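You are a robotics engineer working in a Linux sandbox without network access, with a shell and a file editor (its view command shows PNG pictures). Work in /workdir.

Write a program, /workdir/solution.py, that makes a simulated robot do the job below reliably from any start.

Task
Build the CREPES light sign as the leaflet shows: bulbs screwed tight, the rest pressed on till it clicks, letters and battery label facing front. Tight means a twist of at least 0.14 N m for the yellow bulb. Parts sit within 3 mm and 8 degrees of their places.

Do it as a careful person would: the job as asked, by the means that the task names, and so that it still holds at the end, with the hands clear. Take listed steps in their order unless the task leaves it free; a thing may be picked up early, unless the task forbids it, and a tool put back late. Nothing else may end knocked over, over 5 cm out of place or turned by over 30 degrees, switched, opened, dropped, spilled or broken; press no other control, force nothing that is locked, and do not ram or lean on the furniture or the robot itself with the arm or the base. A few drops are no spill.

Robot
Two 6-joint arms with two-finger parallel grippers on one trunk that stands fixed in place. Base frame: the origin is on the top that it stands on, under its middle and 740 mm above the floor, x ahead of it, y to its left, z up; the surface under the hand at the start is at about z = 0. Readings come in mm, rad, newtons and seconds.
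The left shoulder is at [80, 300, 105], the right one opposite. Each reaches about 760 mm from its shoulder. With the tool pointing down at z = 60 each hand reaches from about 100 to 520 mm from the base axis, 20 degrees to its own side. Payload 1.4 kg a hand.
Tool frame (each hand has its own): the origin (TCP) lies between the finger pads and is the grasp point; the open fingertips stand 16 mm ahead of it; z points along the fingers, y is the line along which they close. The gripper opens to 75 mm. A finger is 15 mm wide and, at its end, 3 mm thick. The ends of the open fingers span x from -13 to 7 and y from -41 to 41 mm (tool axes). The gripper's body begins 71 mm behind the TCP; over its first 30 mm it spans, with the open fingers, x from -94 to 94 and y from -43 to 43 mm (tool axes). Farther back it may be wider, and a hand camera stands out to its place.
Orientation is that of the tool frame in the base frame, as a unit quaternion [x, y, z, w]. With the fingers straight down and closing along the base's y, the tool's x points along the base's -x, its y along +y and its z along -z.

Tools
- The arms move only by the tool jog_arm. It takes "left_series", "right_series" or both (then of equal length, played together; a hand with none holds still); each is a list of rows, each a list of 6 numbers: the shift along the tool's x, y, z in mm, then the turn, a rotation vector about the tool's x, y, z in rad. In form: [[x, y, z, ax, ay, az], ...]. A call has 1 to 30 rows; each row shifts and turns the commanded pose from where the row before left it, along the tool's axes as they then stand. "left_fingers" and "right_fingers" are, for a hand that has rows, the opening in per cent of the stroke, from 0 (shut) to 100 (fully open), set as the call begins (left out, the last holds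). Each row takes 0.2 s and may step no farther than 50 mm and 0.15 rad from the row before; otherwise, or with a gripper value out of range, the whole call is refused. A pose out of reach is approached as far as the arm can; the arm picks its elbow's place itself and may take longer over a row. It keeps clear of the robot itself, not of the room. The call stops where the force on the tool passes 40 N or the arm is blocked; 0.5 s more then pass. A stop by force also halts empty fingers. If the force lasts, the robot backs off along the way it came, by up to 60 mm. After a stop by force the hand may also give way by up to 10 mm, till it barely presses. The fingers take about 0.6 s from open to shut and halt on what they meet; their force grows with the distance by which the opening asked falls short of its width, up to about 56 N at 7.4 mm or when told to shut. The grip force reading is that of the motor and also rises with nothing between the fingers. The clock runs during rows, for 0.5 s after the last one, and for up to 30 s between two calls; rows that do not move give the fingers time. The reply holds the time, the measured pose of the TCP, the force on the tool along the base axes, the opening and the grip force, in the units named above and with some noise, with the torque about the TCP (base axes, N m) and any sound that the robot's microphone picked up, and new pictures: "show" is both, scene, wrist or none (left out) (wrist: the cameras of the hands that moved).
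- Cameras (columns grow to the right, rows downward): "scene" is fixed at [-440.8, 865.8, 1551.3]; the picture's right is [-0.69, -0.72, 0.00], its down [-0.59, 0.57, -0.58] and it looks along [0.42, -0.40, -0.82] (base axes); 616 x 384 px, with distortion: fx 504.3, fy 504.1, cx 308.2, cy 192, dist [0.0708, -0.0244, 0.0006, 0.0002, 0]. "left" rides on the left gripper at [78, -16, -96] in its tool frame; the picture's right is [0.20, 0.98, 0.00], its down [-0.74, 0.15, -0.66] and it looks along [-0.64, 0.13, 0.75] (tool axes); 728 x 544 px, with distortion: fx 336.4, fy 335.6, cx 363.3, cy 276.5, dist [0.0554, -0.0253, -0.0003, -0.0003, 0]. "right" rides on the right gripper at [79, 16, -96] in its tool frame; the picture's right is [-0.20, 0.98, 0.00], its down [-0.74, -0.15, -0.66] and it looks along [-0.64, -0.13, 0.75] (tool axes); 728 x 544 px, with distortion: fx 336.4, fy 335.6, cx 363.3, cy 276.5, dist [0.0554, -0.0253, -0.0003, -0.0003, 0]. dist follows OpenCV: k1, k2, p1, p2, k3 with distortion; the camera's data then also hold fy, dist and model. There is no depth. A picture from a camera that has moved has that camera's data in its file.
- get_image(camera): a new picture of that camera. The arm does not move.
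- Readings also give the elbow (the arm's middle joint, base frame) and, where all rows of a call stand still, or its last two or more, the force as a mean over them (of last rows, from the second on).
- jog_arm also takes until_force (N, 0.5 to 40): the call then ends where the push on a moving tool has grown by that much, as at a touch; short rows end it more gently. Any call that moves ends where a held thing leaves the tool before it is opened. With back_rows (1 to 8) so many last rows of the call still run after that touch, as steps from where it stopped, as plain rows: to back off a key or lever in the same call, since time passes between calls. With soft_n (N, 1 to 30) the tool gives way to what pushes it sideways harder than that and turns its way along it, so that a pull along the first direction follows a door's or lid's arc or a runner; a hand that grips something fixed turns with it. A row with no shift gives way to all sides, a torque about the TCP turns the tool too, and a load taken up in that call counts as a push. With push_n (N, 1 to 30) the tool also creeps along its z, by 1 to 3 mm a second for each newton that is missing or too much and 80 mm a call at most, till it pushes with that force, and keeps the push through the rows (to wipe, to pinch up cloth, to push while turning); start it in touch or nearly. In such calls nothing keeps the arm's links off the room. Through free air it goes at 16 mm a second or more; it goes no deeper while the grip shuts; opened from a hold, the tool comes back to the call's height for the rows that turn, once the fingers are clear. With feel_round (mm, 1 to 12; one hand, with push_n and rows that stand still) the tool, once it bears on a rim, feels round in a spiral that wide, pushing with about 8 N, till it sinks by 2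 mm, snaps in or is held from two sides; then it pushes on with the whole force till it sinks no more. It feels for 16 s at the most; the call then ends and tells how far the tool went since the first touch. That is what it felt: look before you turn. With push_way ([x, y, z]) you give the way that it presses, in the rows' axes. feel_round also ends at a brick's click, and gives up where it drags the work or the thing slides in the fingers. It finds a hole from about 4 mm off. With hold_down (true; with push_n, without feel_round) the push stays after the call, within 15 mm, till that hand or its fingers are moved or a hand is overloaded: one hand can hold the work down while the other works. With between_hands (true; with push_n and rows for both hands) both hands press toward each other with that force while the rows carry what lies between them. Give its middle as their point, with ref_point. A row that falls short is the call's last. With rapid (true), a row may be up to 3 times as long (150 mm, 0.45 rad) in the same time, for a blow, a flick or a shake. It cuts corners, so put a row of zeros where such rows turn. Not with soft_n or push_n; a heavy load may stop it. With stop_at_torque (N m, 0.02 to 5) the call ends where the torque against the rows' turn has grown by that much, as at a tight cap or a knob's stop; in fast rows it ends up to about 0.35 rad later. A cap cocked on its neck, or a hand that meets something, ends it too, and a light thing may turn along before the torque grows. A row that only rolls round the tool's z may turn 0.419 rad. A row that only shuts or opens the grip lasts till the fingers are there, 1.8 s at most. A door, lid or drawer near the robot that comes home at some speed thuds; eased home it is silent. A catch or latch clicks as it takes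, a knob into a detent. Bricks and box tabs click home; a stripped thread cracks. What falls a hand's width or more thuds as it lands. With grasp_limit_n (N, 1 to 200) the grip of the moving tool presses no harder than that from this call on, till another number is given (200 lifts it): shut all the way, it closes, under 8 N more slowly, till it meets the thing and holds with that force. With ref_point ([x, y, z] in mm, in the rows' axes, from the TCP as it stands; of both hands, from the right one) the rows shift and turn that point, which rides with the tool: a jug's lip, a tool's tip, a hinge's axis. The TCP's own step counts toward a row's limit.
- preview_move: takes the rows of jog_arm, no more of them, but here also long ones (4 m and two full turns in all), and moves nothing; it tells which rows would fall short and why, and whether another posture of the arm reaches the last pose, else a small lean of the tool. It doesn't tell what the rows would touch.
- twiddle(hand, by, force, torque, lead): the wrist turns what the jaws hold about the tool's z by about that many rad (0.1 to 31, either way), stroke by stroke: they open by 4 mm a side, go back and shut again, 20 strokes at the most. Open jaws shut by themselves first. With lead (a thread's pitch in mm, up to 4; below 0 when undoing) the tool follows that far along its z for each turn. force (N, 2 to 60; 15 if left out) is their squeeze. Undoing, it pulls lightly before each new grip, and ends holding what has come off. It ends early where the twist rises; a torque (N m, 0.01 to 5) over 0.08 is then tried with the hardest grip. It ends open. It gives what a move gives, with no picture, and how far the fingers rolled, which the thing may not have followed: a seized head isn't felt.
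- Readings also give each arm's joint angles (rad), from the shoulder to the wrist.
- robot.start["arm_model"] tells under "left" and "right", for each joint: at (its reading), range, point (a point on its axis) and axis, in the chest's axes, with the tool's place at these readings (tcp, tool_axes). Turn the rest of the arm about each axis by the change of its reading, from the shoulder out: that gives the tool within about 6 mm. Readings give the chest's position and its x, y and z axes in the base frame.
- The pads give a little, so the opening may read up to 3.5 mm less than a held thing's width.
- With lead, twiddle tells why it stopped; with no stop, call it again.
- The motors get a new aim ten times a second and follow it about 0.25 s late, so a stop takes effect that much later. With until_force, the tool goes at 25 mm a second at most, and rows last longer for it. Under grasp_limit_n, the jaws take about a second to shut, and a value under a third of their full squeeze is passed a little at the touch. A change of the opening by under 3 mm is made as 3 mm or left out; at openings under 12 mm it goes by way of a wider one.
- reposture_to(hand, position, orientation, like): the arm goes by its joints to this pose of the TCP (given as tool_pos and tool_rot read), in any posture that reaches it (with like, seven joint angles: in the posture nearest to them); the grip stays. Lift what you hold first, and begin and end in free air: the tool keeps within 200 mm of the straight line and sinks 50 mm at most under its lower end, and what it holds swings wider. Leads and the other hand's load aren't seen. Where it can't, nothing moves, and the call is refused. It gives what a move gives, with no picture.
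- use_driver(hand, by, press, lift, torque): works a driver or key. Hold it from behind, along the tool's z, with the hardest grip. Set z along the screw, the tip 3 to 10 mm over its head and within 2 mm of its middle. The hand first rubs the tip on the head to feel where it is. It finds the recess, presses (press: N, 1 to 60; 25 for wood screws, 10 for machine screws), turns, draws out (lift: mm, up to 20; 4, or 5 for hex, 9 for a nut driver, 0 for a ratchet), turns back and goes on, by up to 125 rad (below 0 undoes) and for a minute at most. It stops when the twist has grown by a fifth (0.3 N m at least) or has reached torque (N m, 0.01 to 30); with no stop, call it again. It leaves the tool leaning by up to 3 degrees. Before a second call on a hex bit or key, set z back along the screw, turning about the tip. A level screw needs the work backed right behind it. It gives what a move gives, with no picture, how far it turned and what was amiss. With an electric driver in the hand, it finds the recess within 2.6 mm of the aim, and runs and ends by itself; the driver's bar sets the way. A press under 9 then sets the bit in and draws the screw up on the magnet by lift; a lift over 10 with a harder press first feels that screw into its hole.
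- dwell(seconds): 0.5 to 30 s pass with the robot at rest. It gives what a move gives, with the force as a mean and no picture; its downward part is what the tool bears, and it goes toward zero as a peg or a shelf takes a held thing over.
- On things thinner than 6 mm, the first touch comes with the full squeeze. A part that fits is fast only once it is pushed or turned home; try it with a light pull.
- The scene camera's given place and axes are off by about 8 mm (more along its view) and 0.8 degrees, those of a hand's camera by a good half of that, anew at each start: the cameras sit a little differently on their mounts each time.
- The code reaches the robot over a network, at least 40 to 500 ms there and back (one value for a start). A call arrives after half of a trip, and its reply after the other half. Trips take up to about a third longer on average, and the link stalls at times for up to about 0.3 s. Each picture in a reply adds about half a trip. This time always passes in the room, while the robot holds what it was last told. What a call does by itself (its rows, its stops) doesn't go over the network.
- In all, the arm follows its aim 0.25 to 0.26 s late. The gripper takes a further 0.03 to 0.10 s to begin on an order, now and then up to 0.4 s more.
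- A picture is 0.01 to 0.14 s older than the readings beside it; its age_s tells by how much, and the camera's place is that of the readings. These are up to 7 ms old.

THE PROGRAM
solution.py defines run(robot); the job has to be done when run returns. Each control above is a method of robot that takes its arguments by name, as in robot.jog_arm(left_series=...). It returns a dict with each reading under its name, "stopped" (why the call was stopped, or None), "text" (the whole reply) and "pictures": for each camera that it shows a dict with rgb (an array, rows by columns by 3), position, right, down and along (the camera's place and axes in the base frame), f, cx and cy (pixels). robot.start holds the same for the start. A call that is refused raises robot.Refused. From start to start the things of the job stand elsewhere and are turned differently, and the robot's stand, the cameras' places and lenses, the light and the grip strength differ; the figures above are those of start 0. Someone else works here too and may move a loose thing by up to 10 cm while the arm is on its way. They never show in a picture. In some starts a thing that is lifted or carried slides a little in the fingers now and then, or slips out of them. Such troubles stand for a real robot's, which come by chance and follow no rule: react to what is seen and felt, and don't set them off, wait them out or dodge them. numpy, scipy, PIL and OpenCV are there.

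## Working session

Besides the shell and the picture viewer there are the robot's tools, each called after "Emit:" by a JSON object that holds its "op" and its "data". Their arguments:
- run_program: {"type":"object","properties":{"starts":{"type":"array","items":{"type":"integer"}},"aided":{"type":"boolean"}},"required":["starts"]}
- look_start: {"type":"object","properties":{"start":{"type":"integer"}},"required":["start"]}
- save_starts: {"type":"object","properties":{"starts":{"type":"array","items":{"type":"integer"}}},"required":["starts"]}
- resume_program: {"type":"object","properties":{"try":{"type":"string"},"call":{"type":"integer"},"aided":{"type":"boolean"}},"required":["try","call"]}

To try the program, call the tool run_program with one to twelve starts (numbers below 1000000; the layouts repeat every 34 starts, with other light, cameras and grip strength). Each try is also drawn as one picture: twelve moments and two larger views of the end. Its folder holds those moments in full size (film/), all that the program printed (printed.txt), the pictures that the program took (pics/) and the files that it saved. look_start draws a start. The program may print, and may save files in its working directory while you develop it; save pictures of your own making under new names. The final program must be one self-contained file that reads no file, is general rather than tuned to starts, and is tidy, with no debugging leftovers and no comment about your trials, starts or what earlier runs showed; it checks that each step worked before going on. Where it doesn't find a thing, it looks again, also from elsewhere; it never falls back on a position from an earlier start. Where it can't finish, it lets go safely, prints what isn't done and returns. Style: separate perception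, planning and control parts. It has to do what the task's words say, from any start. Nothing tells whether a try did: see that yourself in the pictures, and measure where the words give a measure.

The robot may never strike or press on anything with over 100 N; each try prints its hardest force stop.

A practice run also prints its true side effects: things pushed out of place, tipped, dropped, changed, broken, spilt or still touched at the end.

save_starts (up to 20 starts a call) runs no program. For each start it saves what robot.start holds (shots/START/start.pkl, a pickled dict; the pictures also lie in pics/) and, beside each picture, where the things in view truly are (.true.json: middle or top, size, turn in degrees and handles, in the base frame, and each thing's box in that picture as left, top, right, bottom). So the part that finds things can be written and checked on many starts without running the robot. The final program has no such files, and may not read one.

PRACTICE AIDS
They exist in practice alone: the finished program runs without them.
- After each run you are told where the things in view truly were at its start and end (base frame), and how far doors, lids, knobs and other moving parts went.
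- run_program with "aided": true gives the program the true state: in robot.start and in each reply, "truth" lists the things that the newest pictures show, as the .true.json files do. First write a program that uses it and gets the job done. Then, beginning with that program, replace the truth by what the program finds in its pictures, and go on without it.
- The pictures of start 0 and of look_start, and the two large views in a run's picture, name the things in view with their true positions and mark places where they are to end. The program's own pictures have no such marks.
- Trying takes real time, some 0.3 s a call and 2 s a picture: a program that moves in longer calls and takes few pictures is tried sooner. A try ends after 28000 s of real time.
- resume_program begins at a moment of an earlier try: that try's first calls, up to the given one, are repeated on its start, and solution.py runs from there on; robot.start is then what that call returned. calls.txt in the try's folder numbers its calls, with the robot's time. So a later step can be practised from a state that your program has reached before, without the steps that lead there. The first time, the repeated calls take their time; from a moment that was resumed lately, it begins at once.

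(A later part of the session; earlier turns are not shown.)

```bash
cd /workdir; cat src/70*.py src/80*.py
```

```text
# ----------------------------------------------------------------------------------------------
# Control: the arms
# ----------------------------------------------------------------------------------------------

MOST_ROWS = 30
SWIFT, FAST, STEADY, SLOW = (90.0, 0.28), (46.0, 0.14), (22.0, 0.07), (8.0, 0.03)
# How far a joint's aim runs ahead before it follows (rad), and how hard it then presses (N m per rad).
SLACK, STIFFNESS = np.radians([0.1, 0.4, 0.4, 0.3, 0.4, 0.2]), np.array([330.0, 330.0, 330.0, 13.0, 13.0, 13.0])


class Setback(Exception):
    """A step did not go as planned; the caller looks again and plans anew."""


def paced(poses, pace, gentle_ends=False):
    """Row ends along a stack of poses (the first left out), at most a pace (mm, rad) apart."""
    steps = to_step(inverse(poses[:-1]) @ poses[1:])
    lengths = np.maximum(np.linalg.norm(steps[:, :3], axis=1) / pace[0], np.linalg.norm(steps[:, 3:], axis=1) / pace[1])
    marks = np.concatenate([[0.0], np.cumsum(lengths + 1e-9)])
    sizes = np.ones(int(np.ceil(marks[-1])))
    if gentle_ends:
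        sizes = np.concatenate([[0.4], sizes, [0.4]])
    ends = []
    for mark in np.cumsum(sizes) / sizes.sum() * marks[-1]:
        k = min(np.searchsorted(marks, mark), len(poses) - 1) - 1
        ends.append(blend(poses[k], poses[k + 1], (mark - marks[k]) / (marks[k + 1] - marks[k])))
    return ends


class Arm:
    """One arm: its readings, its true pose, and moves given as true poses."""

    def __init__(self, rig, hand):
        self.rig, self.hand, self.calibration = rig, hand, rig.calibration
        self.shape = HandShape(hand)
        self.aim = self.reading
        self.mount, self.mount_support = None, 0.0

    def value(self, name):
        return self.rig.reply[f"{self.hand}_{name}"]

    @property
    def reading(self):
        return pose(Rotation.from_quat(self.value("tool_rot")).as_matrix(), self.value("tool_pos"))

    @property
    def joints(self):
        return arm_joints(self.hand, self.reading)

    @property
    def tool(self):
        return self.calibration.true_tool(self.hand, self.joints)

    @property
    def gap(self):
        return self.value("finger_gap")

    def joints_for(self, tool):
        return self.calibration.read_joints(self.hand, tool)

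    def as_read(self, tool):
        return arm_pose(self.hand, self.joints_for(tool))

    def bearing(self, tool, point, force):
        """What to add to the joints' aim so that the tool, held up at a pose, presses straight down at a point."""
        _, points, axes = arm_chain(self.hand, self.joints_for(tool))
        return 1e-3 * np.sum(np.cross(point - points, -force * UP) * axes, -1) / STIFFNESS

    def astray(self, end):
        """Whether the tool is farther from a row end than the joints' slack explains."""
        distance, angle = apart(self.reading, end)
        return distance > 9.0 or angle > 0.06

    @property
    def strained(self):
        """Whether something holds a joint off its aim."""
        return np.abs(arm_joints(self.hand, self.aim) - self.joints).max() > 0.02

    def line(self, start, end, pace):
        """Row ends for a straight move between true poses."""
        return paced(np.array([self.as_read(start), self.as_read(end)]), pace)

    def way(self, joints, pace=FAST):
        """Row ends for a route given in joint angles."""
        return paced(arm_pose(self.hand, joints), pace, gentle_ends=True)

    def rows(self, ends, longest):
        """The rows that lead from the present aim through these poses."""
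        rows = []
        for start, end in zip([self.aim] + ends, ends):
            stops = [start] + paced(np.array([start, end]), longest)
            rows += [to_step(inverse(a) @ b).round(5).tolist() for a, b in zip(stops, stops[1:])]
        return rows

    def jog(self, ends, gap=None, look=False, **options):
        """Runs through row ends (as read); returns why it was stopped, or None."""
        rows = self.rows(ends, (147.0, 0.44) if options.get("rapid") else (49.0, 0.148))
        if gap is not None:
            options[f"{self.hand}_fingers"] = float(np.clip(100 * gap / STROKE, 0, 100))
        for chunk in np.array_split(np.arange(len(rows)), -(-len(rows) // MOST_ROWS)):
            if look and chunk[-1] == len(rows) - 1:
                options["show"] = "wrist"
            reply = self.rig.call("jog_arm", **{f"{self.hand}_series": [rows[k] for k in chunk]}, **options)
            halted = reply["stopped"] or next((key for key in reply if "out of reach" in key), None)
            if halted:
                self.aim = self.reading
                return reply["stopped"] or (halted if self.astray(ends[-1]) else None)
        self.aim = ends[-1]
        return None

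    def resume(self):
        """Takes the aim back to where the tool is, after it has not got to a row end."""
        self.jog([self.reading])
        if self.astray(self.aim):
            self.aim = self.reading

    def grip(self, gap, **options):
        return self.jog([self.aim], gap, **options)

    def correct(self, tool, pace=SLOW, look=False):
        """Moves the aim by as much as the tool is off a true pose."""
        ends = paced(np.array([self.aim, self.aim @ inverse(self.reading) @ self.as_read(tool)]), pace)
        return self.jog(ends + ends[-1:] * look, look=look)


class Descent:
    """Comes down to tool poses the same way each time, so that the joints' slack repeats and can be allowed for."""

    def __init__(self, arm, tool):
        back = arm.joints_for(shift(0, 0, 7.0) @ tool) - arm.joints_for(tool)
        self.arm, self.back = arm, np.copysign(np.maximum(np.abs(back), 2.4 * SLACK), back)
        self.lag, self.hovers = -np.copysign(SLACK, back), 0

    def aim_for(self, tool, extra=0.0):
        return arm_pose(self.arm.hand, self.arm.joints_for(tool) + self.lag + extra)

    def hover(self, tool, look=True):
        """Goes to a pose in free air and notes how far the joints stay behind; returns what stopped it, or None."""
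        over, end = self.aim_for(tool, self.back), self.aim_for(tool)
        ends = paced(np.array([self.arm.aim, over]), (12.0, 0.04)) + [over] + paced(np.array([over, end]), (4.0, 0.03))
        stopped = self.arm.jog(ends + [end], look=look)
        if not stopped and self.arm.astray(end):
            self.arm.resume()
            return "something is in the way"
        self.hovers += 1
        self.lag += (arm_joints(self.arm.hand, self.arm.aim) - self.arm.joints - self.lag) * (0.8 if self.hovers == 1 else 0.55)
        return stopped

    def sink(self, tool):
        return self.arm.jog(paced(np.array([self.arm.aim, self.aim_for(tool)]), (4.0, 0.03)))

    def bear(self, tool, point, force):
        """Aims so that the tool, held up at a pose, presses straight down at a point with that force."""
        start, end = self.arm.aim, self.aim_for(tool, self.arm.bearing(tool, point, force))
        return self.arm.jog([blend(start, end, share) for share in (0.3, 0.6, 0.8, 1.0, 1.0)])


class Rig:
    """The robot: its two arms, its last reply and what is known of its errors."""

    def __init__(self, robot):
        self.robot, self.reply, self.heard = robot, robot.start, ""
        self.calibration = Calibration()
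        self.arms = {hand: Arm(self, hand) for hand in HANDS}

    def call(self, name, **arguments):
        try:
            self.reply = getattr(self.robot, name)(**arguments)
        except self.robot.Refused as refusal:
            raise Setback(f"a move was refused: {refusal}") from None
        self.heard += str(self.reply.get("heard") or "")
        return self.reply

    @property
    def clicked(self):
        return "snap" in self.heard or "click" in self.heard

    def links(self, seeing):
        """Sets of points whose hulls hold the robot's post and arms, but for one arm's wrist and hand."""
        cube = np.array(list(product((-1.0, 1.0), repeat=3)))
        chains = [(np.array([[0.0, 0.0, 20.0], [-220.0, 0.0, 600.0]]), 32.0)]
        for hand, arm in self.arms.items():
            tool, points, _ = arm_chain(hand, self.calibration.true_joints(hand, arm.joints))
            chain = np.vstack([points[0] * [1, 1, 0.3], points[1:5], carry(tool, [-40.0, 0.0, -30.0])])
            chains.append((chain[:4] if arm is seeing else chain, 42.0))
        for chain, radius in chains:
            for start, end in zip(chain, chain[1:]):
                yield (np.linspace(start, end, 8)[:, None] + radius * cube).reshape(-1, 3)

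    def shot(self, hand):
        """A hand's picture: that of the last reply if it has one, else a new one."""
        if hand not in (self.reply.get("pictures") or {}):
            self.arms[hand].jog([self.arms[hand].aim], look=True)
        return self.reply["pictures"][hand]
# ----------------------------------------------------------------------------------------------
# Control: taking, carrying and putting down
# ----------------------------------------------------------------------------------------------

PARKED = np.array([-0.5, -0.35, 1.2, 1.45, np.pi / 2, 0.0])
DRAG_PRESS = 3.0


class NoWay(Setback):
    """No free way was found, and nothing has moved."""


@dataclass
class Hold:
    """A part in a hand: its pose in the tool frame as it was gripped, and as it was last seen."""
    arm: Arm
    thing: Thing
    grip: Grip
    gripped: np.ndarray
    in_tool: np.ndarray

    @property
    def pose(self):
        return self.arm.tool @ self.in_tool

    def tool_for(self, frame):
        return frame @ inverse(self.in_tool)


class Mover:
    """Moves the arms and the parts about without touching anything else."""

    def __init__(self, rig, eyes, room):
        self.rig, self.eyes, self.room = rig, eyes, room
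        self.hold = None

    def reach(self, arm, *without, coming=()):
        """What an arm can do while the other is parked, leaving some parts out of account."""
        heights = self.room.heights(without, coming)
        parked, points, _ = arm_chain(OTHER[arm.hand], PARKED)
        for x, y, _ in np.linspace(points[2], parked[:3, 3], 5):
            stamp_column(heights, x, y, 85, WALL)
        return Reach(arm.shape, self.rig.calibration, Terrain(heights))

    def reaches(self, *without, coming=()):
        return {hand: self.reach(arm, *without, coming=coming) for hand, arm in self.rig.arms.items()}

    def move(self, arm, ends, gap=None, look=False, **options):
        """Runs through row ends that should meet nothing."""
        stopped = arm.jog(ends + ends[-1:] * look, gap, look, **options)
        if look and not stopped and arm.astray(ends[-1]):
            arm.resume()
            stopped = "it fell short" if apart(arm.reading, ends[-1])[0] > 20.0 else None
        self.checked(stopped)

    def checked(self, stopped=None):
        """Makes sure that a held part is still there and that the last move was not stopped."""
        hold = self.hold
        if hold and hold.arm.gap < 0.45 * hold.grip.width:
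            hold.thing.pose, hold.thing.dropped, self.hold = hold.pose, True, None
            self.room.lose(hold.thing)
            raise Setback(f"the {hold.thing.kind.name} slipped out of the fingers")
        if stopped:
            raise Setback(f"a move was cut short: {stopped}")

    def travel(self, arm, joints, gap=None, first=(), look=True):
        """Goes through the row ends of first, then by a free way to the joint angles."""
        hold = self.hold if self.hold and self.hold.arm is arm else None
        start = arm_joints(arm.hand, first[-1]) if len(first) else arm.joints
        load = carry(hold.in_tool, hold.thing.kind.shell) if hold else None
        path = self.reach(arm, hold and hold.thing).route(start, joints, max(arm.gap, gap or 0.0), load)
        if path is None:
            raise NoWay(f"no free way for the {arm.hand} arm")
        self.move(arm, [*first, *arm.way(path)], gap, look)

    def rise(self, arm, height):
        """Raises the hand straight up, if it is lower than that."""
        reach, steps = self.reach(arm), np.arange(0.0, height - arm.tool[2, 3], 10.0)
        if len(steps) > 1:
            arm.jog(arm.way(np.array([reach.raised(arm.joints, step) for step in steps])))

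    def park(self, arm):
        if np.abs(arm.joints - PARKED)[:5].max() > 0.1:
            self.travel(arm, np.append(PARKED[:5], np.clip(arm.joints[5], -1.0, 1.0)), look=False)

    def working_arm(self, hand):
        self.park(self.rig.arms[OTHER[hand]])
        return self.rig.arms[hand]

    def bring(self, arm, tool, within, tries=2):
        """Corrects the aim till the tool is that near a pose; returns how far off it stays."""
        for _ in range(tries):
            distance, angle = apart(arm.tool, tool)
            if distance < within and angle < within / 80 or distance > 9.0 or arm.strained:
                break
            arm.correct(tool)
        return apart(arm.tool, tool)[0]

    def back_off(self, arm, gap=None, look=False):
        """Opens the fingers, if asked, and draws the hand back along itself."""
        if gap is not None:
            arm.grip(gap)
        here = arm.tool
        ends = arm.line(here, self.reach(arm).eased(here @ shift(0, 0, -BACK_OFF)), STEADY)
        arm.jog(ends + ends[-1:] * look, look=look)

    def come_near(self, hand, thing, source, tool, gap):
        """Goes to just behind a tool pose at a part and measures the part; returns the arm and both poses anew."""
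        arm = self.working_arm(hand)
        reach = self.reach(arm, thing)
        self.travel(arm, reach.joints(reach.eased(tool @ shift(0, 0, -BACK_OFF))), gap)
        found = self.sight(arm, thing, source)
        corrected = found @ inverse(source) @ tool
        distance, angle = apart(tool, corrected)
        if distance > 16 or angle > 0.25 or reach.room(corrected) < -0.01 or reach.clearance(corrected, gap) < 0.0:
            raise Setback(f"the {thing.kind.name} does not lie as was thought")
        return arm, found, corrected

    def sight(self, arm, thing, source):
        """Measures a resting part from nearby and makes sure what it is."""
        picture, kind = self.eyes.picture(arm), thing.kind
        others = [(other.kind.model, other.pose) for other in self.room.things if other is not thing]
        fit, found = self.eyes.find_nearby(picture, kind, source, others + [(self.eyes.base, self.rig.calibration.base)])
        face_on = abs(unit(picture.camera[:3, 3] - thing.middle) @ source[:3, 1]) > 0.55
        if kind.colour == RED and fit.count > 20 and face_on and thing.credit < np.inf:
            self.room.rename(thing, self.eyes.likeliest_letter(picture, kind, found))
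            if thing.kind is not kind:
                raise Setback(f"the {kind.name} has turned out to be the {thing.kind.name}")
        if fit.support < 0.4 or fit.count < 20:
            self.room.lose(thing)
            raise Setback(f"the {kind.name} is not where it was")
        if abs(source[2, 3] - nearest_rest(kind, source)[0][2, 3]) < 8:
            found[2, 3] = nearest_rest(kind, source)[0][2, 3]
            self.eyes.learn(picture, fit, found)
        thing.pose = nearest_rest(kind, picture.camera @ fit.seen_from)[1]
        return thing.pose

    def take(self, thing, transfer):
        """Goes to a part, measures it from nearby and grips it."""
        grip, gap = transfer.grip, opening_for(transfer.grip.width)
        thing.shunned.append((transfer.hand, grip))
        arm, source, tool = self.come_near(transfer.hand, thing, transfer.source, transfer.source @ grip.tool, gap)
        over = self.reach(arm).eased(tool @ shift(0, 0, -0.75 * BACK_OFF))
        stopped = arm.jog(arm.line(arm.tool, over, SLOW) + arm.line(over, tool, (12.0, 0.04)))
        if not stopped and self.bring(arm, tool, 1.8) < 5.0:
            arm.grip(0.0, grasp_limit_n=thing.kind.squeeze)
            if abs(arm.gap - grip.width + 1.0) < 5.0:
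                astray = to_step(inverse(arm.tool) @ tool) * ([1, 0, 1, 1, 1, 1] if thing.kind.name == "bulb" else
                                                               [1, 0, 1, 0, 1, 0])
                in_tool = from_step(astray) @ inverse(grip.tool)
                self.hold, thing.seat = Hold(arm, thing, grip, in_tool, in_tool), None
                return
        self.back_off(arm, gap)
        raise Setback(f"the {thing.kind.name} was not gripped")

    def regard(self, picture):
        """Measures anew how the held part sits in the fingers, and whether it has slid."""
        hold = self.hold
        hold.in_tool, slid = self.eyes.find_held(picture, hold.thing.kind, hold.gripped)
        if slid:
            hold.gripped = hold.in_tool

    def carry_over(self, target, lift, over, spare=0.0):
        """Lifts the held part and brings it to that high over a pose, or up to spare higher if there is room."""
        hold, first = self.hold, []
        arm, here, reach = hold.arm, hold.arm.tool, self.reach(hold.arm, hold.thing)
        if lift:
            first += arm.line(here, shift(0, 0, lift) @ here, SLOW)
            first += arm.line(shift(0, 0, lift) @ here, reach.eased(shift(0, 0, lift + 15) @ here), STEADY)
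        for height in over + np.linspace(spare, 0.0, 1 + int(spare / 8)):
            tool = reach.eased(hold.tool_for(shift(0, 0, height) @ target))
            if reach.room(tool) > -0.02 and reach.clearance(tool, arm.gap) > LEAST_CLEARANCE:
                break
        self.travel(arm, reach.joints(tool), first=first)

    def put_down(self, target):
        """Sets the held part, which hangs just over a place on the table, down there."""
        hold, arm = self.hold, self.hold.arm
        self.regard(self.eyes.picture(arm))
        tool, reach = hold.tool_for(shift(0, 0, -1.5) @ target), self.reach(arm, hold.thing)
        if reach.room(tool) < -0.03 or reach.clearance(tool, opening_for(hold.grip.width)) < -6.0:
            raise NoWay(f"the {hold.thing.kind.name} has slid too far to be put down there")
        over = reach.eased(shift(0, 0, 10) @ tool)
        arm.jog(arm.line(arm.tool, over, SLOW) + arm.line(over, tool, (5.0, 0.03)))
        self.checked()
        self.let_go(shift(*(hold.pose - target)[:2, 3], 0) @ target, opening_for(hold.grip.width))

    def abandon(self):
        """Lowers the held part till it meets something, and lets go of it there."""
        hold, arm = self.hold, self.hold.arm
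        height = max(carry(hold.pose, hold.thing.kind.shell)[:, 2].min(), 1.0)
        arm.jog(arm.line(arm.tool, shift(0, 0, -height) @ arm.tool, SLOW), until_force=10.0)
        self.let_go(hold.pose, opening_for(hold.grip.width))
        hold.thing.dropped = True
        self.room.lose(hold.thing)

    def let_go(self, frame, gap, seat=None):
        hold, self.hold = self.hold, None
        hold.thing.pose, hold.thing.seat, hold.thing.shunned = frame, seat, []
        self.room.follow_base()
        self.back_off(hold.arm, gap)

    def drag(self, thing, drag):
        """Presses the shut fingertips on a part, draws it along the table, and measures it where it ends up."""
        arm, source, tool = self.come_near(drag.hand, thing, thing.pose, drag.tool, 0.0)
        over = shift(0, 0, 12) @ tool
        slide = pose(position=np.outer(np.linspace(0, 1, 2 + int(norm(drag.pull) / 10)), drag.pull) - 4.0 * UP) @ tool
        pressed = [arm_pose(arm.hand, arm.joints_for(step) + arm.bearing(step, step[:3, 3], DRAG_PRESS)) for step in slide]
        stopped = arm.jog(arm.line(arm.tool, over, SLOW) + paced(np.array([arm.as_read(over), pressed[0]]), (6.0, 0.03))
                          + pressed[:1] + pressed + pressed[-1:])
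        thing.pose, thing.shunned = shift(*(arm.tool - tool)[:2, 3], 0) @ source, []
        here, reach = arm.tool, self.reach(arm, thing)
        over = reach.eased(shift(0, 0, 14) @ here)
        self.move(arm, arm.line(here, over, SLOW) + arm.line(over, reach.eased(over @ shift(0, 0, -25)), STEADY), look=True)
        self.sight(arm, thing, thing.pose)
        self.checked(stopped)
```

```bash
cd /workdir; cat src/82*.py src/85*.py src/86*.py src/90*.py
```

```text
# ----------------------------------------------------------------------------------------------
# Control: pressing parts home
# ----------------------------------------------------------------------------------------------

PUSHES = (18.0, 26.0, 33.0)
# Where to try a part that does not go in, in mm along and across the camera's line of sight.
NUDGES = ((0.0, 0.0), (1.6, 0.0), (-1.6, 0.0), (0.0, 1.6), (0.0, -1.6), (3.2, 0.0), (-3.2, 0.0))


class BaseAstray(Setback):
    """The sign's base is not where it was."""


class Fitter:
    """Lines a held part up with its seat on the base, lowers it and presses it till it clicks."""

    def __init__(self, mover):
        self.mover, self.rig, self.eyes, self.room = mover, mover.rig, mover.eyes, mover.room

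    def locate(self, picture, seat):
        """A seat's pose as a picture shows it; if it shows too little of the base, as it is known."""
        hold, calibration = self.mover.hold, self.rig.calibration
        others = [(thing.kind.model, thing.pose) for thing in self.room.things if thing.seat]
        others += [(hold.thing.kind.model, hold.pose)] if hold else []
        fit = self.eyes.measure(picture, self.eyes.base, calibration.base, spread_of(1.0, 0.2), [14, 9, 6, 3, 2, 1.5], others)
        if fit.support < 0.3 and fit.shown > 40:
            raise BaseAstray("the base is not where it was")
        distance, angle = apart(calibration.base @ seat.frame, picture.camera @ fit.seen_from @ seat.frame)
        if fit.support < 0.45 or fit.count < 25 or angle > 0.06:
            return calibration.base @ seat.frame
        if distance > 8.0:
            calibration.release_base()
        self.eyes.learn(picture, fit)
        self.room.follow_base()
        return picture.camera @ fit.seen_from @ seat.frame

    def goal(self, seat):
        """Looks at the held part and its seat; returns the pose that the part is to have there."""
        hold = self.mover.hold
        picture = self.eyes.picture(hold.arm)
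        self.mover.regard(picture)
        goal = self.locate(picture, seat)
        if hold.thing.kind.round:
            goal = goal @ pose(turn(2, heading(inverse(goal) @ hold.pose)))
        reach, tool = self.mover.reach(hold.arm, hold.thing), hold.tool_for(goal)
        if reach.room(tool) < -0.04 or reach.clearance(tool, hold.grip.width) < -5.0:
            raise NoWay(f"the {hold.thing.kind.name} has slid too far in the fingers")
        return goal

    def approach(self, seat, target, lift):
        """Carries the held part to its seat, with a halt to look on the way down; returns its pose there."""
        self.mover.carry_over(target, lift, seat.lead + 11.0, 32.0)
        goal = self.goal(seat)
        self.mover.carry_over(goal, 0.0, seat.lead + 11.0)
        return goal

    def align(self, seat, descent, goal):
        """Brings the held part just over its seat by eye; returns the pose that it is to have there."""
        hold = self.mover.hold
        for count in range(6):
            self.mover.checked(descent.hover(hold.tool_for(shift(0, 0, seat.lead + 4.0) @ goal)))
            goal = self.goal(seat)
            error, leeway = to_step(inverse(goal) @ hold.pose), 1.0 + 0.3 * count
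            if np.hypot(*error[:2]) < 0.6 * leeway and norm(error[3:]) < 0.016 * leeway:
                return goal
        raise Setback(f"the {hold.thing.kind.name} could not be lined up")

    def entries(self, seat, goal, depth, within):
        """Lowers the held part till it is that near its goal, trying round it; yields the descent each time it is."""
        hold = self.mover.hold
        descent = Descent(hold.arm, hold.tool_for(goal))
        for along, across in NUDGES:
            goal = self.align(seat, descent, goal)
            sight = unit((goal - hold.arm.tool @ hold.arm.mount)[:3, 3] * [1, 1, 0])
            nudged = shift(*along * sight + across * np.cross(UP, sight)) @ goal
            if along or across:
                self.mover.checked(descent.hover(hold.tool_for(shift(0, 0, seat.lead + 4.0) @ nudged), look=False))
            self.mover.checked(descent.sink(hold.tool_for(shift(0, 0, -depth) @ nudged)))
            if (hold.pose - goal)[2, 3] < within:
                yield descent, goal
            self.mover.checked(descent.sink(hold.tool_for(shift(0, 0, seat.lead + 8.0) @ nudged)))

    def press_home(self, seat, goal):
        """Presses the held part, which hangs over its seat, till it clicks, and lets go of it."""
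        hold, self.rig.heard = self.mover.hold, ""
        for descent, goal in self.entries(seat, goal, 0.0, 0.55 * seat.lead):
            tool = shift(0, 0, (goal - hold.pose)[2, 3]) @ hold.arm.tool
            for force in PUSHES:
                if self.rig.clicked or descent.bear(tool, (tool @ hold.in_tool)[:3, 3], force):
                    break
            descent.bear(tool, goal[:3, 3], 0.0)
            self.mover.checked()
            if self.rig.clicked:
                hold.thing.seated = True
                self.mover.let_go(goal, opening_for(hold.grip.width, True), seat)
                return
        raise Setback(f"the {hold.thing.kind.name} did not click home")
# ----------------------------------------------------------------------------------------------
# Control: screwing in a bulb
# ----------------------------------------------------------------------------------------------

STROKE_GAP = 2 * GLOBE_RADIUS + 17.0
# The squeeze (N) and the twist that ends a stroke (N m): for running the bulb down, and for making it tight.
SPINNING, TIGHTENING = (12.0, 0.2), (28.0, 0.33)


class Screwer:
    """Sets a bulb into its socket and turns it tight, stroke by stroke."""

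    def __init__(self, fitter):
        self.fitter, self.mover = fitter, fitter.mover
        self.rig, self.eyes, self.room = fitter.rig, fitter.eyes, fitter.room

    def set_in(self, seat, goal):
        """Stands the held bulb, which hangs over a socket, on its thread and lets go of it."""
        for _, goal in self.fitter.entries(seat, goal, 2.0, 3.5):
            self.mover.let_go(goal, STROKE_GAP, seat)
            return
        raise Setback("the bulb did not go into its socket")

    def inspect(self, arm, thing):
        """Measures a bulb in its socket; returns its pose and how far it has still to sink."""
        picture = self.eyes.picture(arm)
        socket = self.fitter.locate(picture, thing.seat)
        rise = self.eyes.find_on_seat(picture, thing.kind, thing.seat, socket)
        if rise is None:
            thing.seat, thing.dropped = None, True
            self.room.lose(thing)
            raise Setback("the bulb is not in its socket")
        thing.pose = socket @ shift(0, 0, rise)
        return thing.pose, rise + THREAD_LENGTH

    def screw_tight(self, thing):
        """Turns a bulb that stands in its socket till the twist rises, and checks that it has gone down."""
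        reaches, planned = self.mover.reaches(thing), thing.pose
        hand, tools = best_stroke(reaches, planned, STROKE_GAP, [hand for hand, grip in thing.shunned if grip is None])
        if len(tools) < 6:
            raise Setback("there is no room to turn the bulb")
        thing.shunned.append((hand, None))
        arm = self.mover.working_arm(hand)
        self.mover.travel(arm, reaches[hand].joints(reaches[hand].eased(tools[0] @ shift(0, 0, -BACK_OFF))), STROKE_GAP)
        found, left = self.inspect(arm, thing)
        tools, sunk = shift(*(found - planned)[:3, 3]) @ tools, 0.0
        self.mover.move(arm, arm.line(arm.tool, tools[0], (12.0, 0.04)))
        tight = False
        while not tight and sunk < left + 6.0:
            turned, twisted = self.turn(arm, sinking(tools, sunk, left), FAST, *SPINNING)
            sunk += turned * THREAD_PITCH / (2 * np.pi)
            if twisted or sunk > left + 1.5:
                turned, tight = self.turn(arm, sinking(tools, sunk, left), STEADY, *TIGHTENING, span=12)
                sunk += 0.2 + turned * THREAD_PITCH / (2 * np.pi)
        if tight and sunk < left - 5.0:
            self.turn(arm, sinking(tools, sunk, left)[::-1], FAST, TIGHTENING[0], 1.0)
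        self.mover.back_off(arm, look=True)
        if self.inspect(arm, thing)[1] > 4.0 or not tight:
            raise Setback("the bulb has not turned tight")
        thing.seated = True

    def turn(self, arm, stroke, pace, squeeze, twist, span=None):
        """Swings the open hand back, grips the globe, turns it and opens; returns the angle and if the twist rose."""
        nearest = np.argmin(norm(to_step(inverse(arm.tool) @ stroke)[:, 3:], axis=1))
        first = max(min(nearest, len(stroke) - span), 0) if span else 0
        if nearest > first:
            self.mover.move(arm, paced(arm.as_read(stroke[first:nearest + 1][::-1]), SWIFT, True), rapid=True)
        arm.grip(0.0, grasp_limit_n=squeeze)
        if abs(arm.gap - 2 * GLOBE_RADIUS + 1.0) > 5.0:
            self.mover.back_off(arm, STROKE_GAP)
            raise Setback("the bulb was not gripped")
        stopped = arm.jog(paced(arm.as_read(stroke[first:][:span]), pace, True), stop_at_torque=twist)
        reached = np.argmin(norm(to_step(inverse(arm.tool) @ stroke)[:, 3:], axis=1))
        arm.grip(STROKE_GAP)
        return (reached - first) * SWEEP_STEP, "torque" in (stopped or "")
# ----------------------------------------------------------------------------------------------
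# Planning: which part to move next, and how
# ----------------------------------------------------------------------------------------------

NEIGHBOURHOOD = 210.0


def lift_at(thing):
    """How far a part has to go straight up from where it rests."""
    if thing.seat:
        return thing.seat.lead + 8.0
    return 24.0 if thing.kind.name == "bulb" or carry(thing.pose, thing.kind.shell)[:, 2].min() > 15.0 else 12.0


class Strategist:
    """Plans transfers and drags for the parts as the room now holds them."""

    def __init__(self, room, kinds, reaches, random):
        self.room, self.kinds, self.reaches, self.random = room, kinds, reaches, random
        self.daring = 0

    def station_at(self, seat, cost=0.0):
        return Station(self.kinds[seat.kind].alike(self.room.calibration.base @ seat.frame), seat.lead + 10.0, cost, seat)

    def layovers(self, thing, seat=None):
        """The stations at which a part can be left on its way to a seat."""
        kind = thing.kind
        if kind.name == "bulb":
            return [self.station_at(other, 0.5) for other in self.room.empty_seats(kind) if other is not seat]
        present = nearest_rest(kind, thing.pose)[0]
        rests = [rest for number, rest in enumerate(kind.rests) if number < kind.layovers or rest is present]
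        return [Station(shift(*place, 0) @ SPINS @ rest, 12.0,
                        0.002 * max(0.0, 110.0 - width) + self.random.uniform(0, 0.01 + 0.1 * self.daring))
                for place, width in self.room.free_spots(thing) for rest in rests if width > 62 or abs(rest[2, 2]) > 0.9]

    def _chain(self, thing, layovers, goals, **options):
        here = Station(thing.kind.alike(thing.pose), lift_at(thing), seat=thing.seat)
        return TransferPlanner(thing.kind, self.reaches(thing), here, layovers, goals, thing.shunned, **options).plan()

    def to_seat(self, things, seat):
        """The part with the cheapest chain of transfers to a seat, and that chain (empty if there is none)."""
        plans = [(*self._chain(thing, self.layovers(thing, seat), [self.station_at(seat)],
                               fewest=2 if seat.kind == "battery" and not thing.oriented else 1), thing) for thing in things]
        _, chain, thing = min(plans, key=lambda plan: (plan[0], foot_distance(plan[2].middle)))
        return thing, chain

    def coming(self, thing):
        """The parts that will be on the base by the time that a part has its turn."""
        seats = self.room.seats[:self.room.seats.index(self.room.empty_seats(thing.kind)[-1])]
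        return [Thing(self.kinds[seat.kind], self.room.calibration.base @ seat.frame) for seat in seats]

    def gets_hemmed_in(self, thing):
        """Whether the sign, as it grows, will stand in the way of a part that lies near it."""
        loose = [other for other in self.room.things if not other.seat]
        off_base = np.abs(carry(inverse(self.room.calibration.base), thing.middle)[:2]) - [210.0, 75.0]
        return off_base.max() < 150.0 and not good_grips(self.reaches(*loose, coming=self.coming(thing)), thing.kind, thing.pose)

    def aside(self, thing, place):
        """A transfer that leaves a part lying well away from a place, or None."""
        goals = [station for station in self.layovers(thing) if norm((station.poses[0, :3, 3] - place)[:2]) > NEIGHBOURHOOD + 40.0]
        for station in goals:
            station.cost += 0.5 * (carry(station.poses[0], thing.kind.shell)[:, 2].max() > 45.0)
        chain = goals and self._chain(thing, [], goals, later_reaches=self.reaches(thing, coming=self.coming(thing)))[1]
        return chain[0] if chain else None

    def drag(self, thing, anyhow=False):
        """A drag after which a lying part can be taken well, or (anyhow) lies nearer to an arm; else None."""
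        kind, frame = thing.kind, thing.pose
        if kind.name == "bulb" or carry(frame, kind.shell)[:, 2].max() > 45.0 or thing.seat:
            return None
        reaches, later, options = self.reaches(thing), self.reaches(thing, coming=self.coming(thing)), []
        for pulls in free_pulls(Terrain(self.room.heights([thing])), kind, frame, self.random):
            gains = -np.abs(foot_distance(thing.middle + pulls) - 360.0)
            grips = [min(good_grips(later, kind, shift(*pull) @ frame), 6) for pull in pulls]
            for k in range(2, len(pulls)):
                if min(grips[k - 1:k + 1]):
                    options.append((norm(pulls[k]) / 250.0 - 0.1 * sum(grips[k - 1:k + 1]), pulls[k]))
                elif anyhow:
                    options.append((4.0 - (gains[k] - gains[0] + 0.5 * norm(pulls[k])) / 200.0, pulls[k]))
        drags = (drag_along(reaches, kind, frame, pull) for _, pull in sorted(options, key=lambda option: option[0]))
        return next(filter(None, drags), None)

    def neighbours(self, thing, place):
        """The other loose parts near a place, the nearest first."""
        others = [other for other in self.room.things if other is not thing and not other.seat and other.kind.name != "bulb"]
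        others.sort(key=lambda other: norm((other.middle - place)[:2]))
        return [other for other in others if norm((other.middle - place)[:2]) < NEIGHBOURHOOD]
# ----------------------------------------------------------------------------------------------
# The job
# ----------------------------------------------------------------------------------------------

MOST_MOVES = 16


class Job:
    """The leaflet's steps, each tried anew from what is seen till it is done."""

    def __init__(self, robot):
        self.rig, self.kinds, self.random = Rig(robot), kit(), np.random.default_rng(0)
        self.eyes = Eyes(self.rig, self.kinds)
        self.room = Room(self.rig.calibration, self.eyes.base)
        self.mover = Mover(self.rig, self.eyes, self.room)
        self.scout = Scout(self.mover, self.random)
        self.fitter = Fitter(self.mover)
        self.screwer = Screwer(self.fitter)
        self.strategist = Strategist(self.room, self.kinds, self.mover.reaches, self.random)

    def open_seats(self):
        return [seat for seat in self.room.seats if not any(thing.seated and thing.seat is seat for thing in self.room.things)]

    def build(self):
        self.scout.survey()
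        base = self.rig.calibration.base
        bulbs = np.mean([thing.middle for thing in self.scout.find(self.kinds["bulb"])] or [base[:3, 3]], 0)
        foot = ARM_FOOT * [1, np.sign(bulbs[1]), 1]
        sockets = sorted(self.room.seats[:len(SOCKETS)], key=lambda seat: -norm((base @ seat.frame)[:3, 3] - foot))
        for seat in sockets + self.room.seats[len(SOCKETS):]:
            if seat in (sockets[0], self.room.seats[-len(WORD)]):
                self.look_ahead()
            self.fill(seat)

    def attempt(self, name, step, *arguments):
        """Does a step; after a setback, gets ready to go on."""
        try:
            step(*arguments)
        except Setback as setback:
            print(f"{name}: {setback}")
            self.strategist.daring += 1
            if isinstance(setback, BaseAstray):
                self.scout.find_base()
            self.put_away()

    def look_ahead(self):
        """Moves the parts that the growing sign would hem in."""
        for _ in range(2):
            self.scout.find_lost()
            for thing in list(self.room.things):
                if thing in self.room.things and not thing.seat and thing.kind.name != "bulb" and self.strategist.gets_hemmed_in(thing):
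                    self.attempt(thing.kind.name, self.move_aside, thing, self.rig.calibration.base[:3, 3])

    def fill(self, seat):
        self.strategist.daring = 0
        for _ in range(MOST_MOVES):
            self.attempt(seat.name, self.advance, seat)
            if seat not in self.open_seats():
                return

    def advance(self, seat):
        """Brings a part one move nearer to being fast in a seat."""
        things = self.scout.find(self.kinds[seat.kind])
        if not things:
            raise Setback(f"no {seat.kind} was found")
        things = [thing for thing in things if thing.seat is seat] or things
        if seat.kind == "bulb" and things[0].seat is seat:
            self.screwer.screw_tight(things[0])
            return
        if seat.kind == "battery" and things[0].upright and not things[0].oriented:
            self.scout.read_label(things[0])
        thing, chain = self.strategist.to_seat(things, seat)
        if chain:
            self.transfer(thing, chain[0])
        else:
            self.make_reachable(thing, seat)

    def transfer(self, thing, transfer):
        lift = lift_at(thing)
        self.mover.take(thing, transfer)
        self.deliver(transfer.station, transfer.target, lift)

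    def deliver(self, station, target, lift):
        """Brings the held part to a pose at a station and leaves it there."""
        if station.seat is None:
            self.mover.carry_over(target, lift, station.lift + 10.0)
            self.mover.put_down(target)
        elif station.seat.kind == "bulb":
            self.screwer.set_in(station.seat, self.fitter.approach(station.seat, target, lift))
        else:
            self.fitter.press_home(station.seat, self.fitter.approach(station.seat, target, lift))

    def move_aside(self, thing, place):
        """Carries or draws a part away from a place, if that can be done; returns whether it was."""
        transfer = self.strategist.aside(thing, place)
        if transfer:
            self.transfer(thing, transfer)
            return True
        return self.draw(thing)

    def draw(self, thing, anyhow=False):
        drag = self.strategist.drag(thing, anyhow)
        if drag:
            self.mover.drag(thing, drag)
        return drag is not None

    def make_reachable(self, thing, seat):
        """With no chain of transfers: draws the part to a better place, looks for free space, or clears some."""
        self.strategist.daring += 1
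        at_hand = good_grips(self.mover.reaches(thing), thing.kind, thing.pose) > 0
        if not at_hand and self.draw(thing):
            return
        place = (self.rig.calibration.base @ seat.frame)[:3, 3] if at_hand else thing.middle
        points = table_points(place, 200.0, 20)
        unseen = self.room.unexplained()[map_cells(points)] > LEVELS[1]
        if unseen.any() and (len(thing.views) < 2 or self.strategist.daring % 3 == 0):
            self.scout.look_round(Wish(points[unseen], 300.0, tried=thing.views))
        elif not any(self.move_aside(other, place) for other in self.strategist.neighbours(thing, place)):
            self.draw(thing, anyhow=True)

    def put_away(self):
        """After a setback: sets a held part down wherever that can be done."""
        hold = self.mover.hold
        if hold is None:
            return
        thing, places = hold.thing, []
        reach, gap = self.mover.reach(hold.arm, thing), opening_for(hold.grip.width)
        stations = self.strategist.layovers(thing)
        if thing.kind.name == "bulb" and abs(thing.pose[2, 3] - BLOCK_FLOOR) < 8.0:
            stations.append(Station(thing.pose @ SPINS, 24.0, 1.5))
        for station in stations:
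            tools = hold.tool_for(station.poses)
            room = np.minimum(reach.room(tools), reach.room(shift(0, 0, station.lift) @ tools))
            for index in np.flatnonzero(room > 0.05):
                if reach.clearance(tools[index], gap) > 3.0:
                    travel = np.abs(reach.joints(tools[index]) - hold.arm.joints).max()
                    places.append((station.cost + 0.3 * travel - min(room[index], 0.2), station, station.poses[index]))
        for _, station, target in sorted(places, key=lambda place: place[0])[:12]:
            try:
                self.deliver(station, target, 24.0 * (hold.pose[2, 3] < 75))
            except Setback as setback:
                print(f"{thing.kind.name}: {setback}")
            if self.mover.hold is None:
                thing.shunned.append((hold.arm.hand, hold.grip))
                return
        self.mover.abandon()

    def finish(self):
        for arm in self.rig.arms.values():
            try:
                self.mover.park(arm)
            except Setback:
                self.mover.rise(arm, TALLEST)
        if self.open_seats():
            print("Not done: " + ", ".join(seat.name for seat in self.open_seats()))
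        else:
            print("The sign is built.")


def run(robot):
    job = Job(robot)
    try:
        job.build()
    except Setback as setback:
        print(f"Stopped: {setback}")
    job.finish()
```

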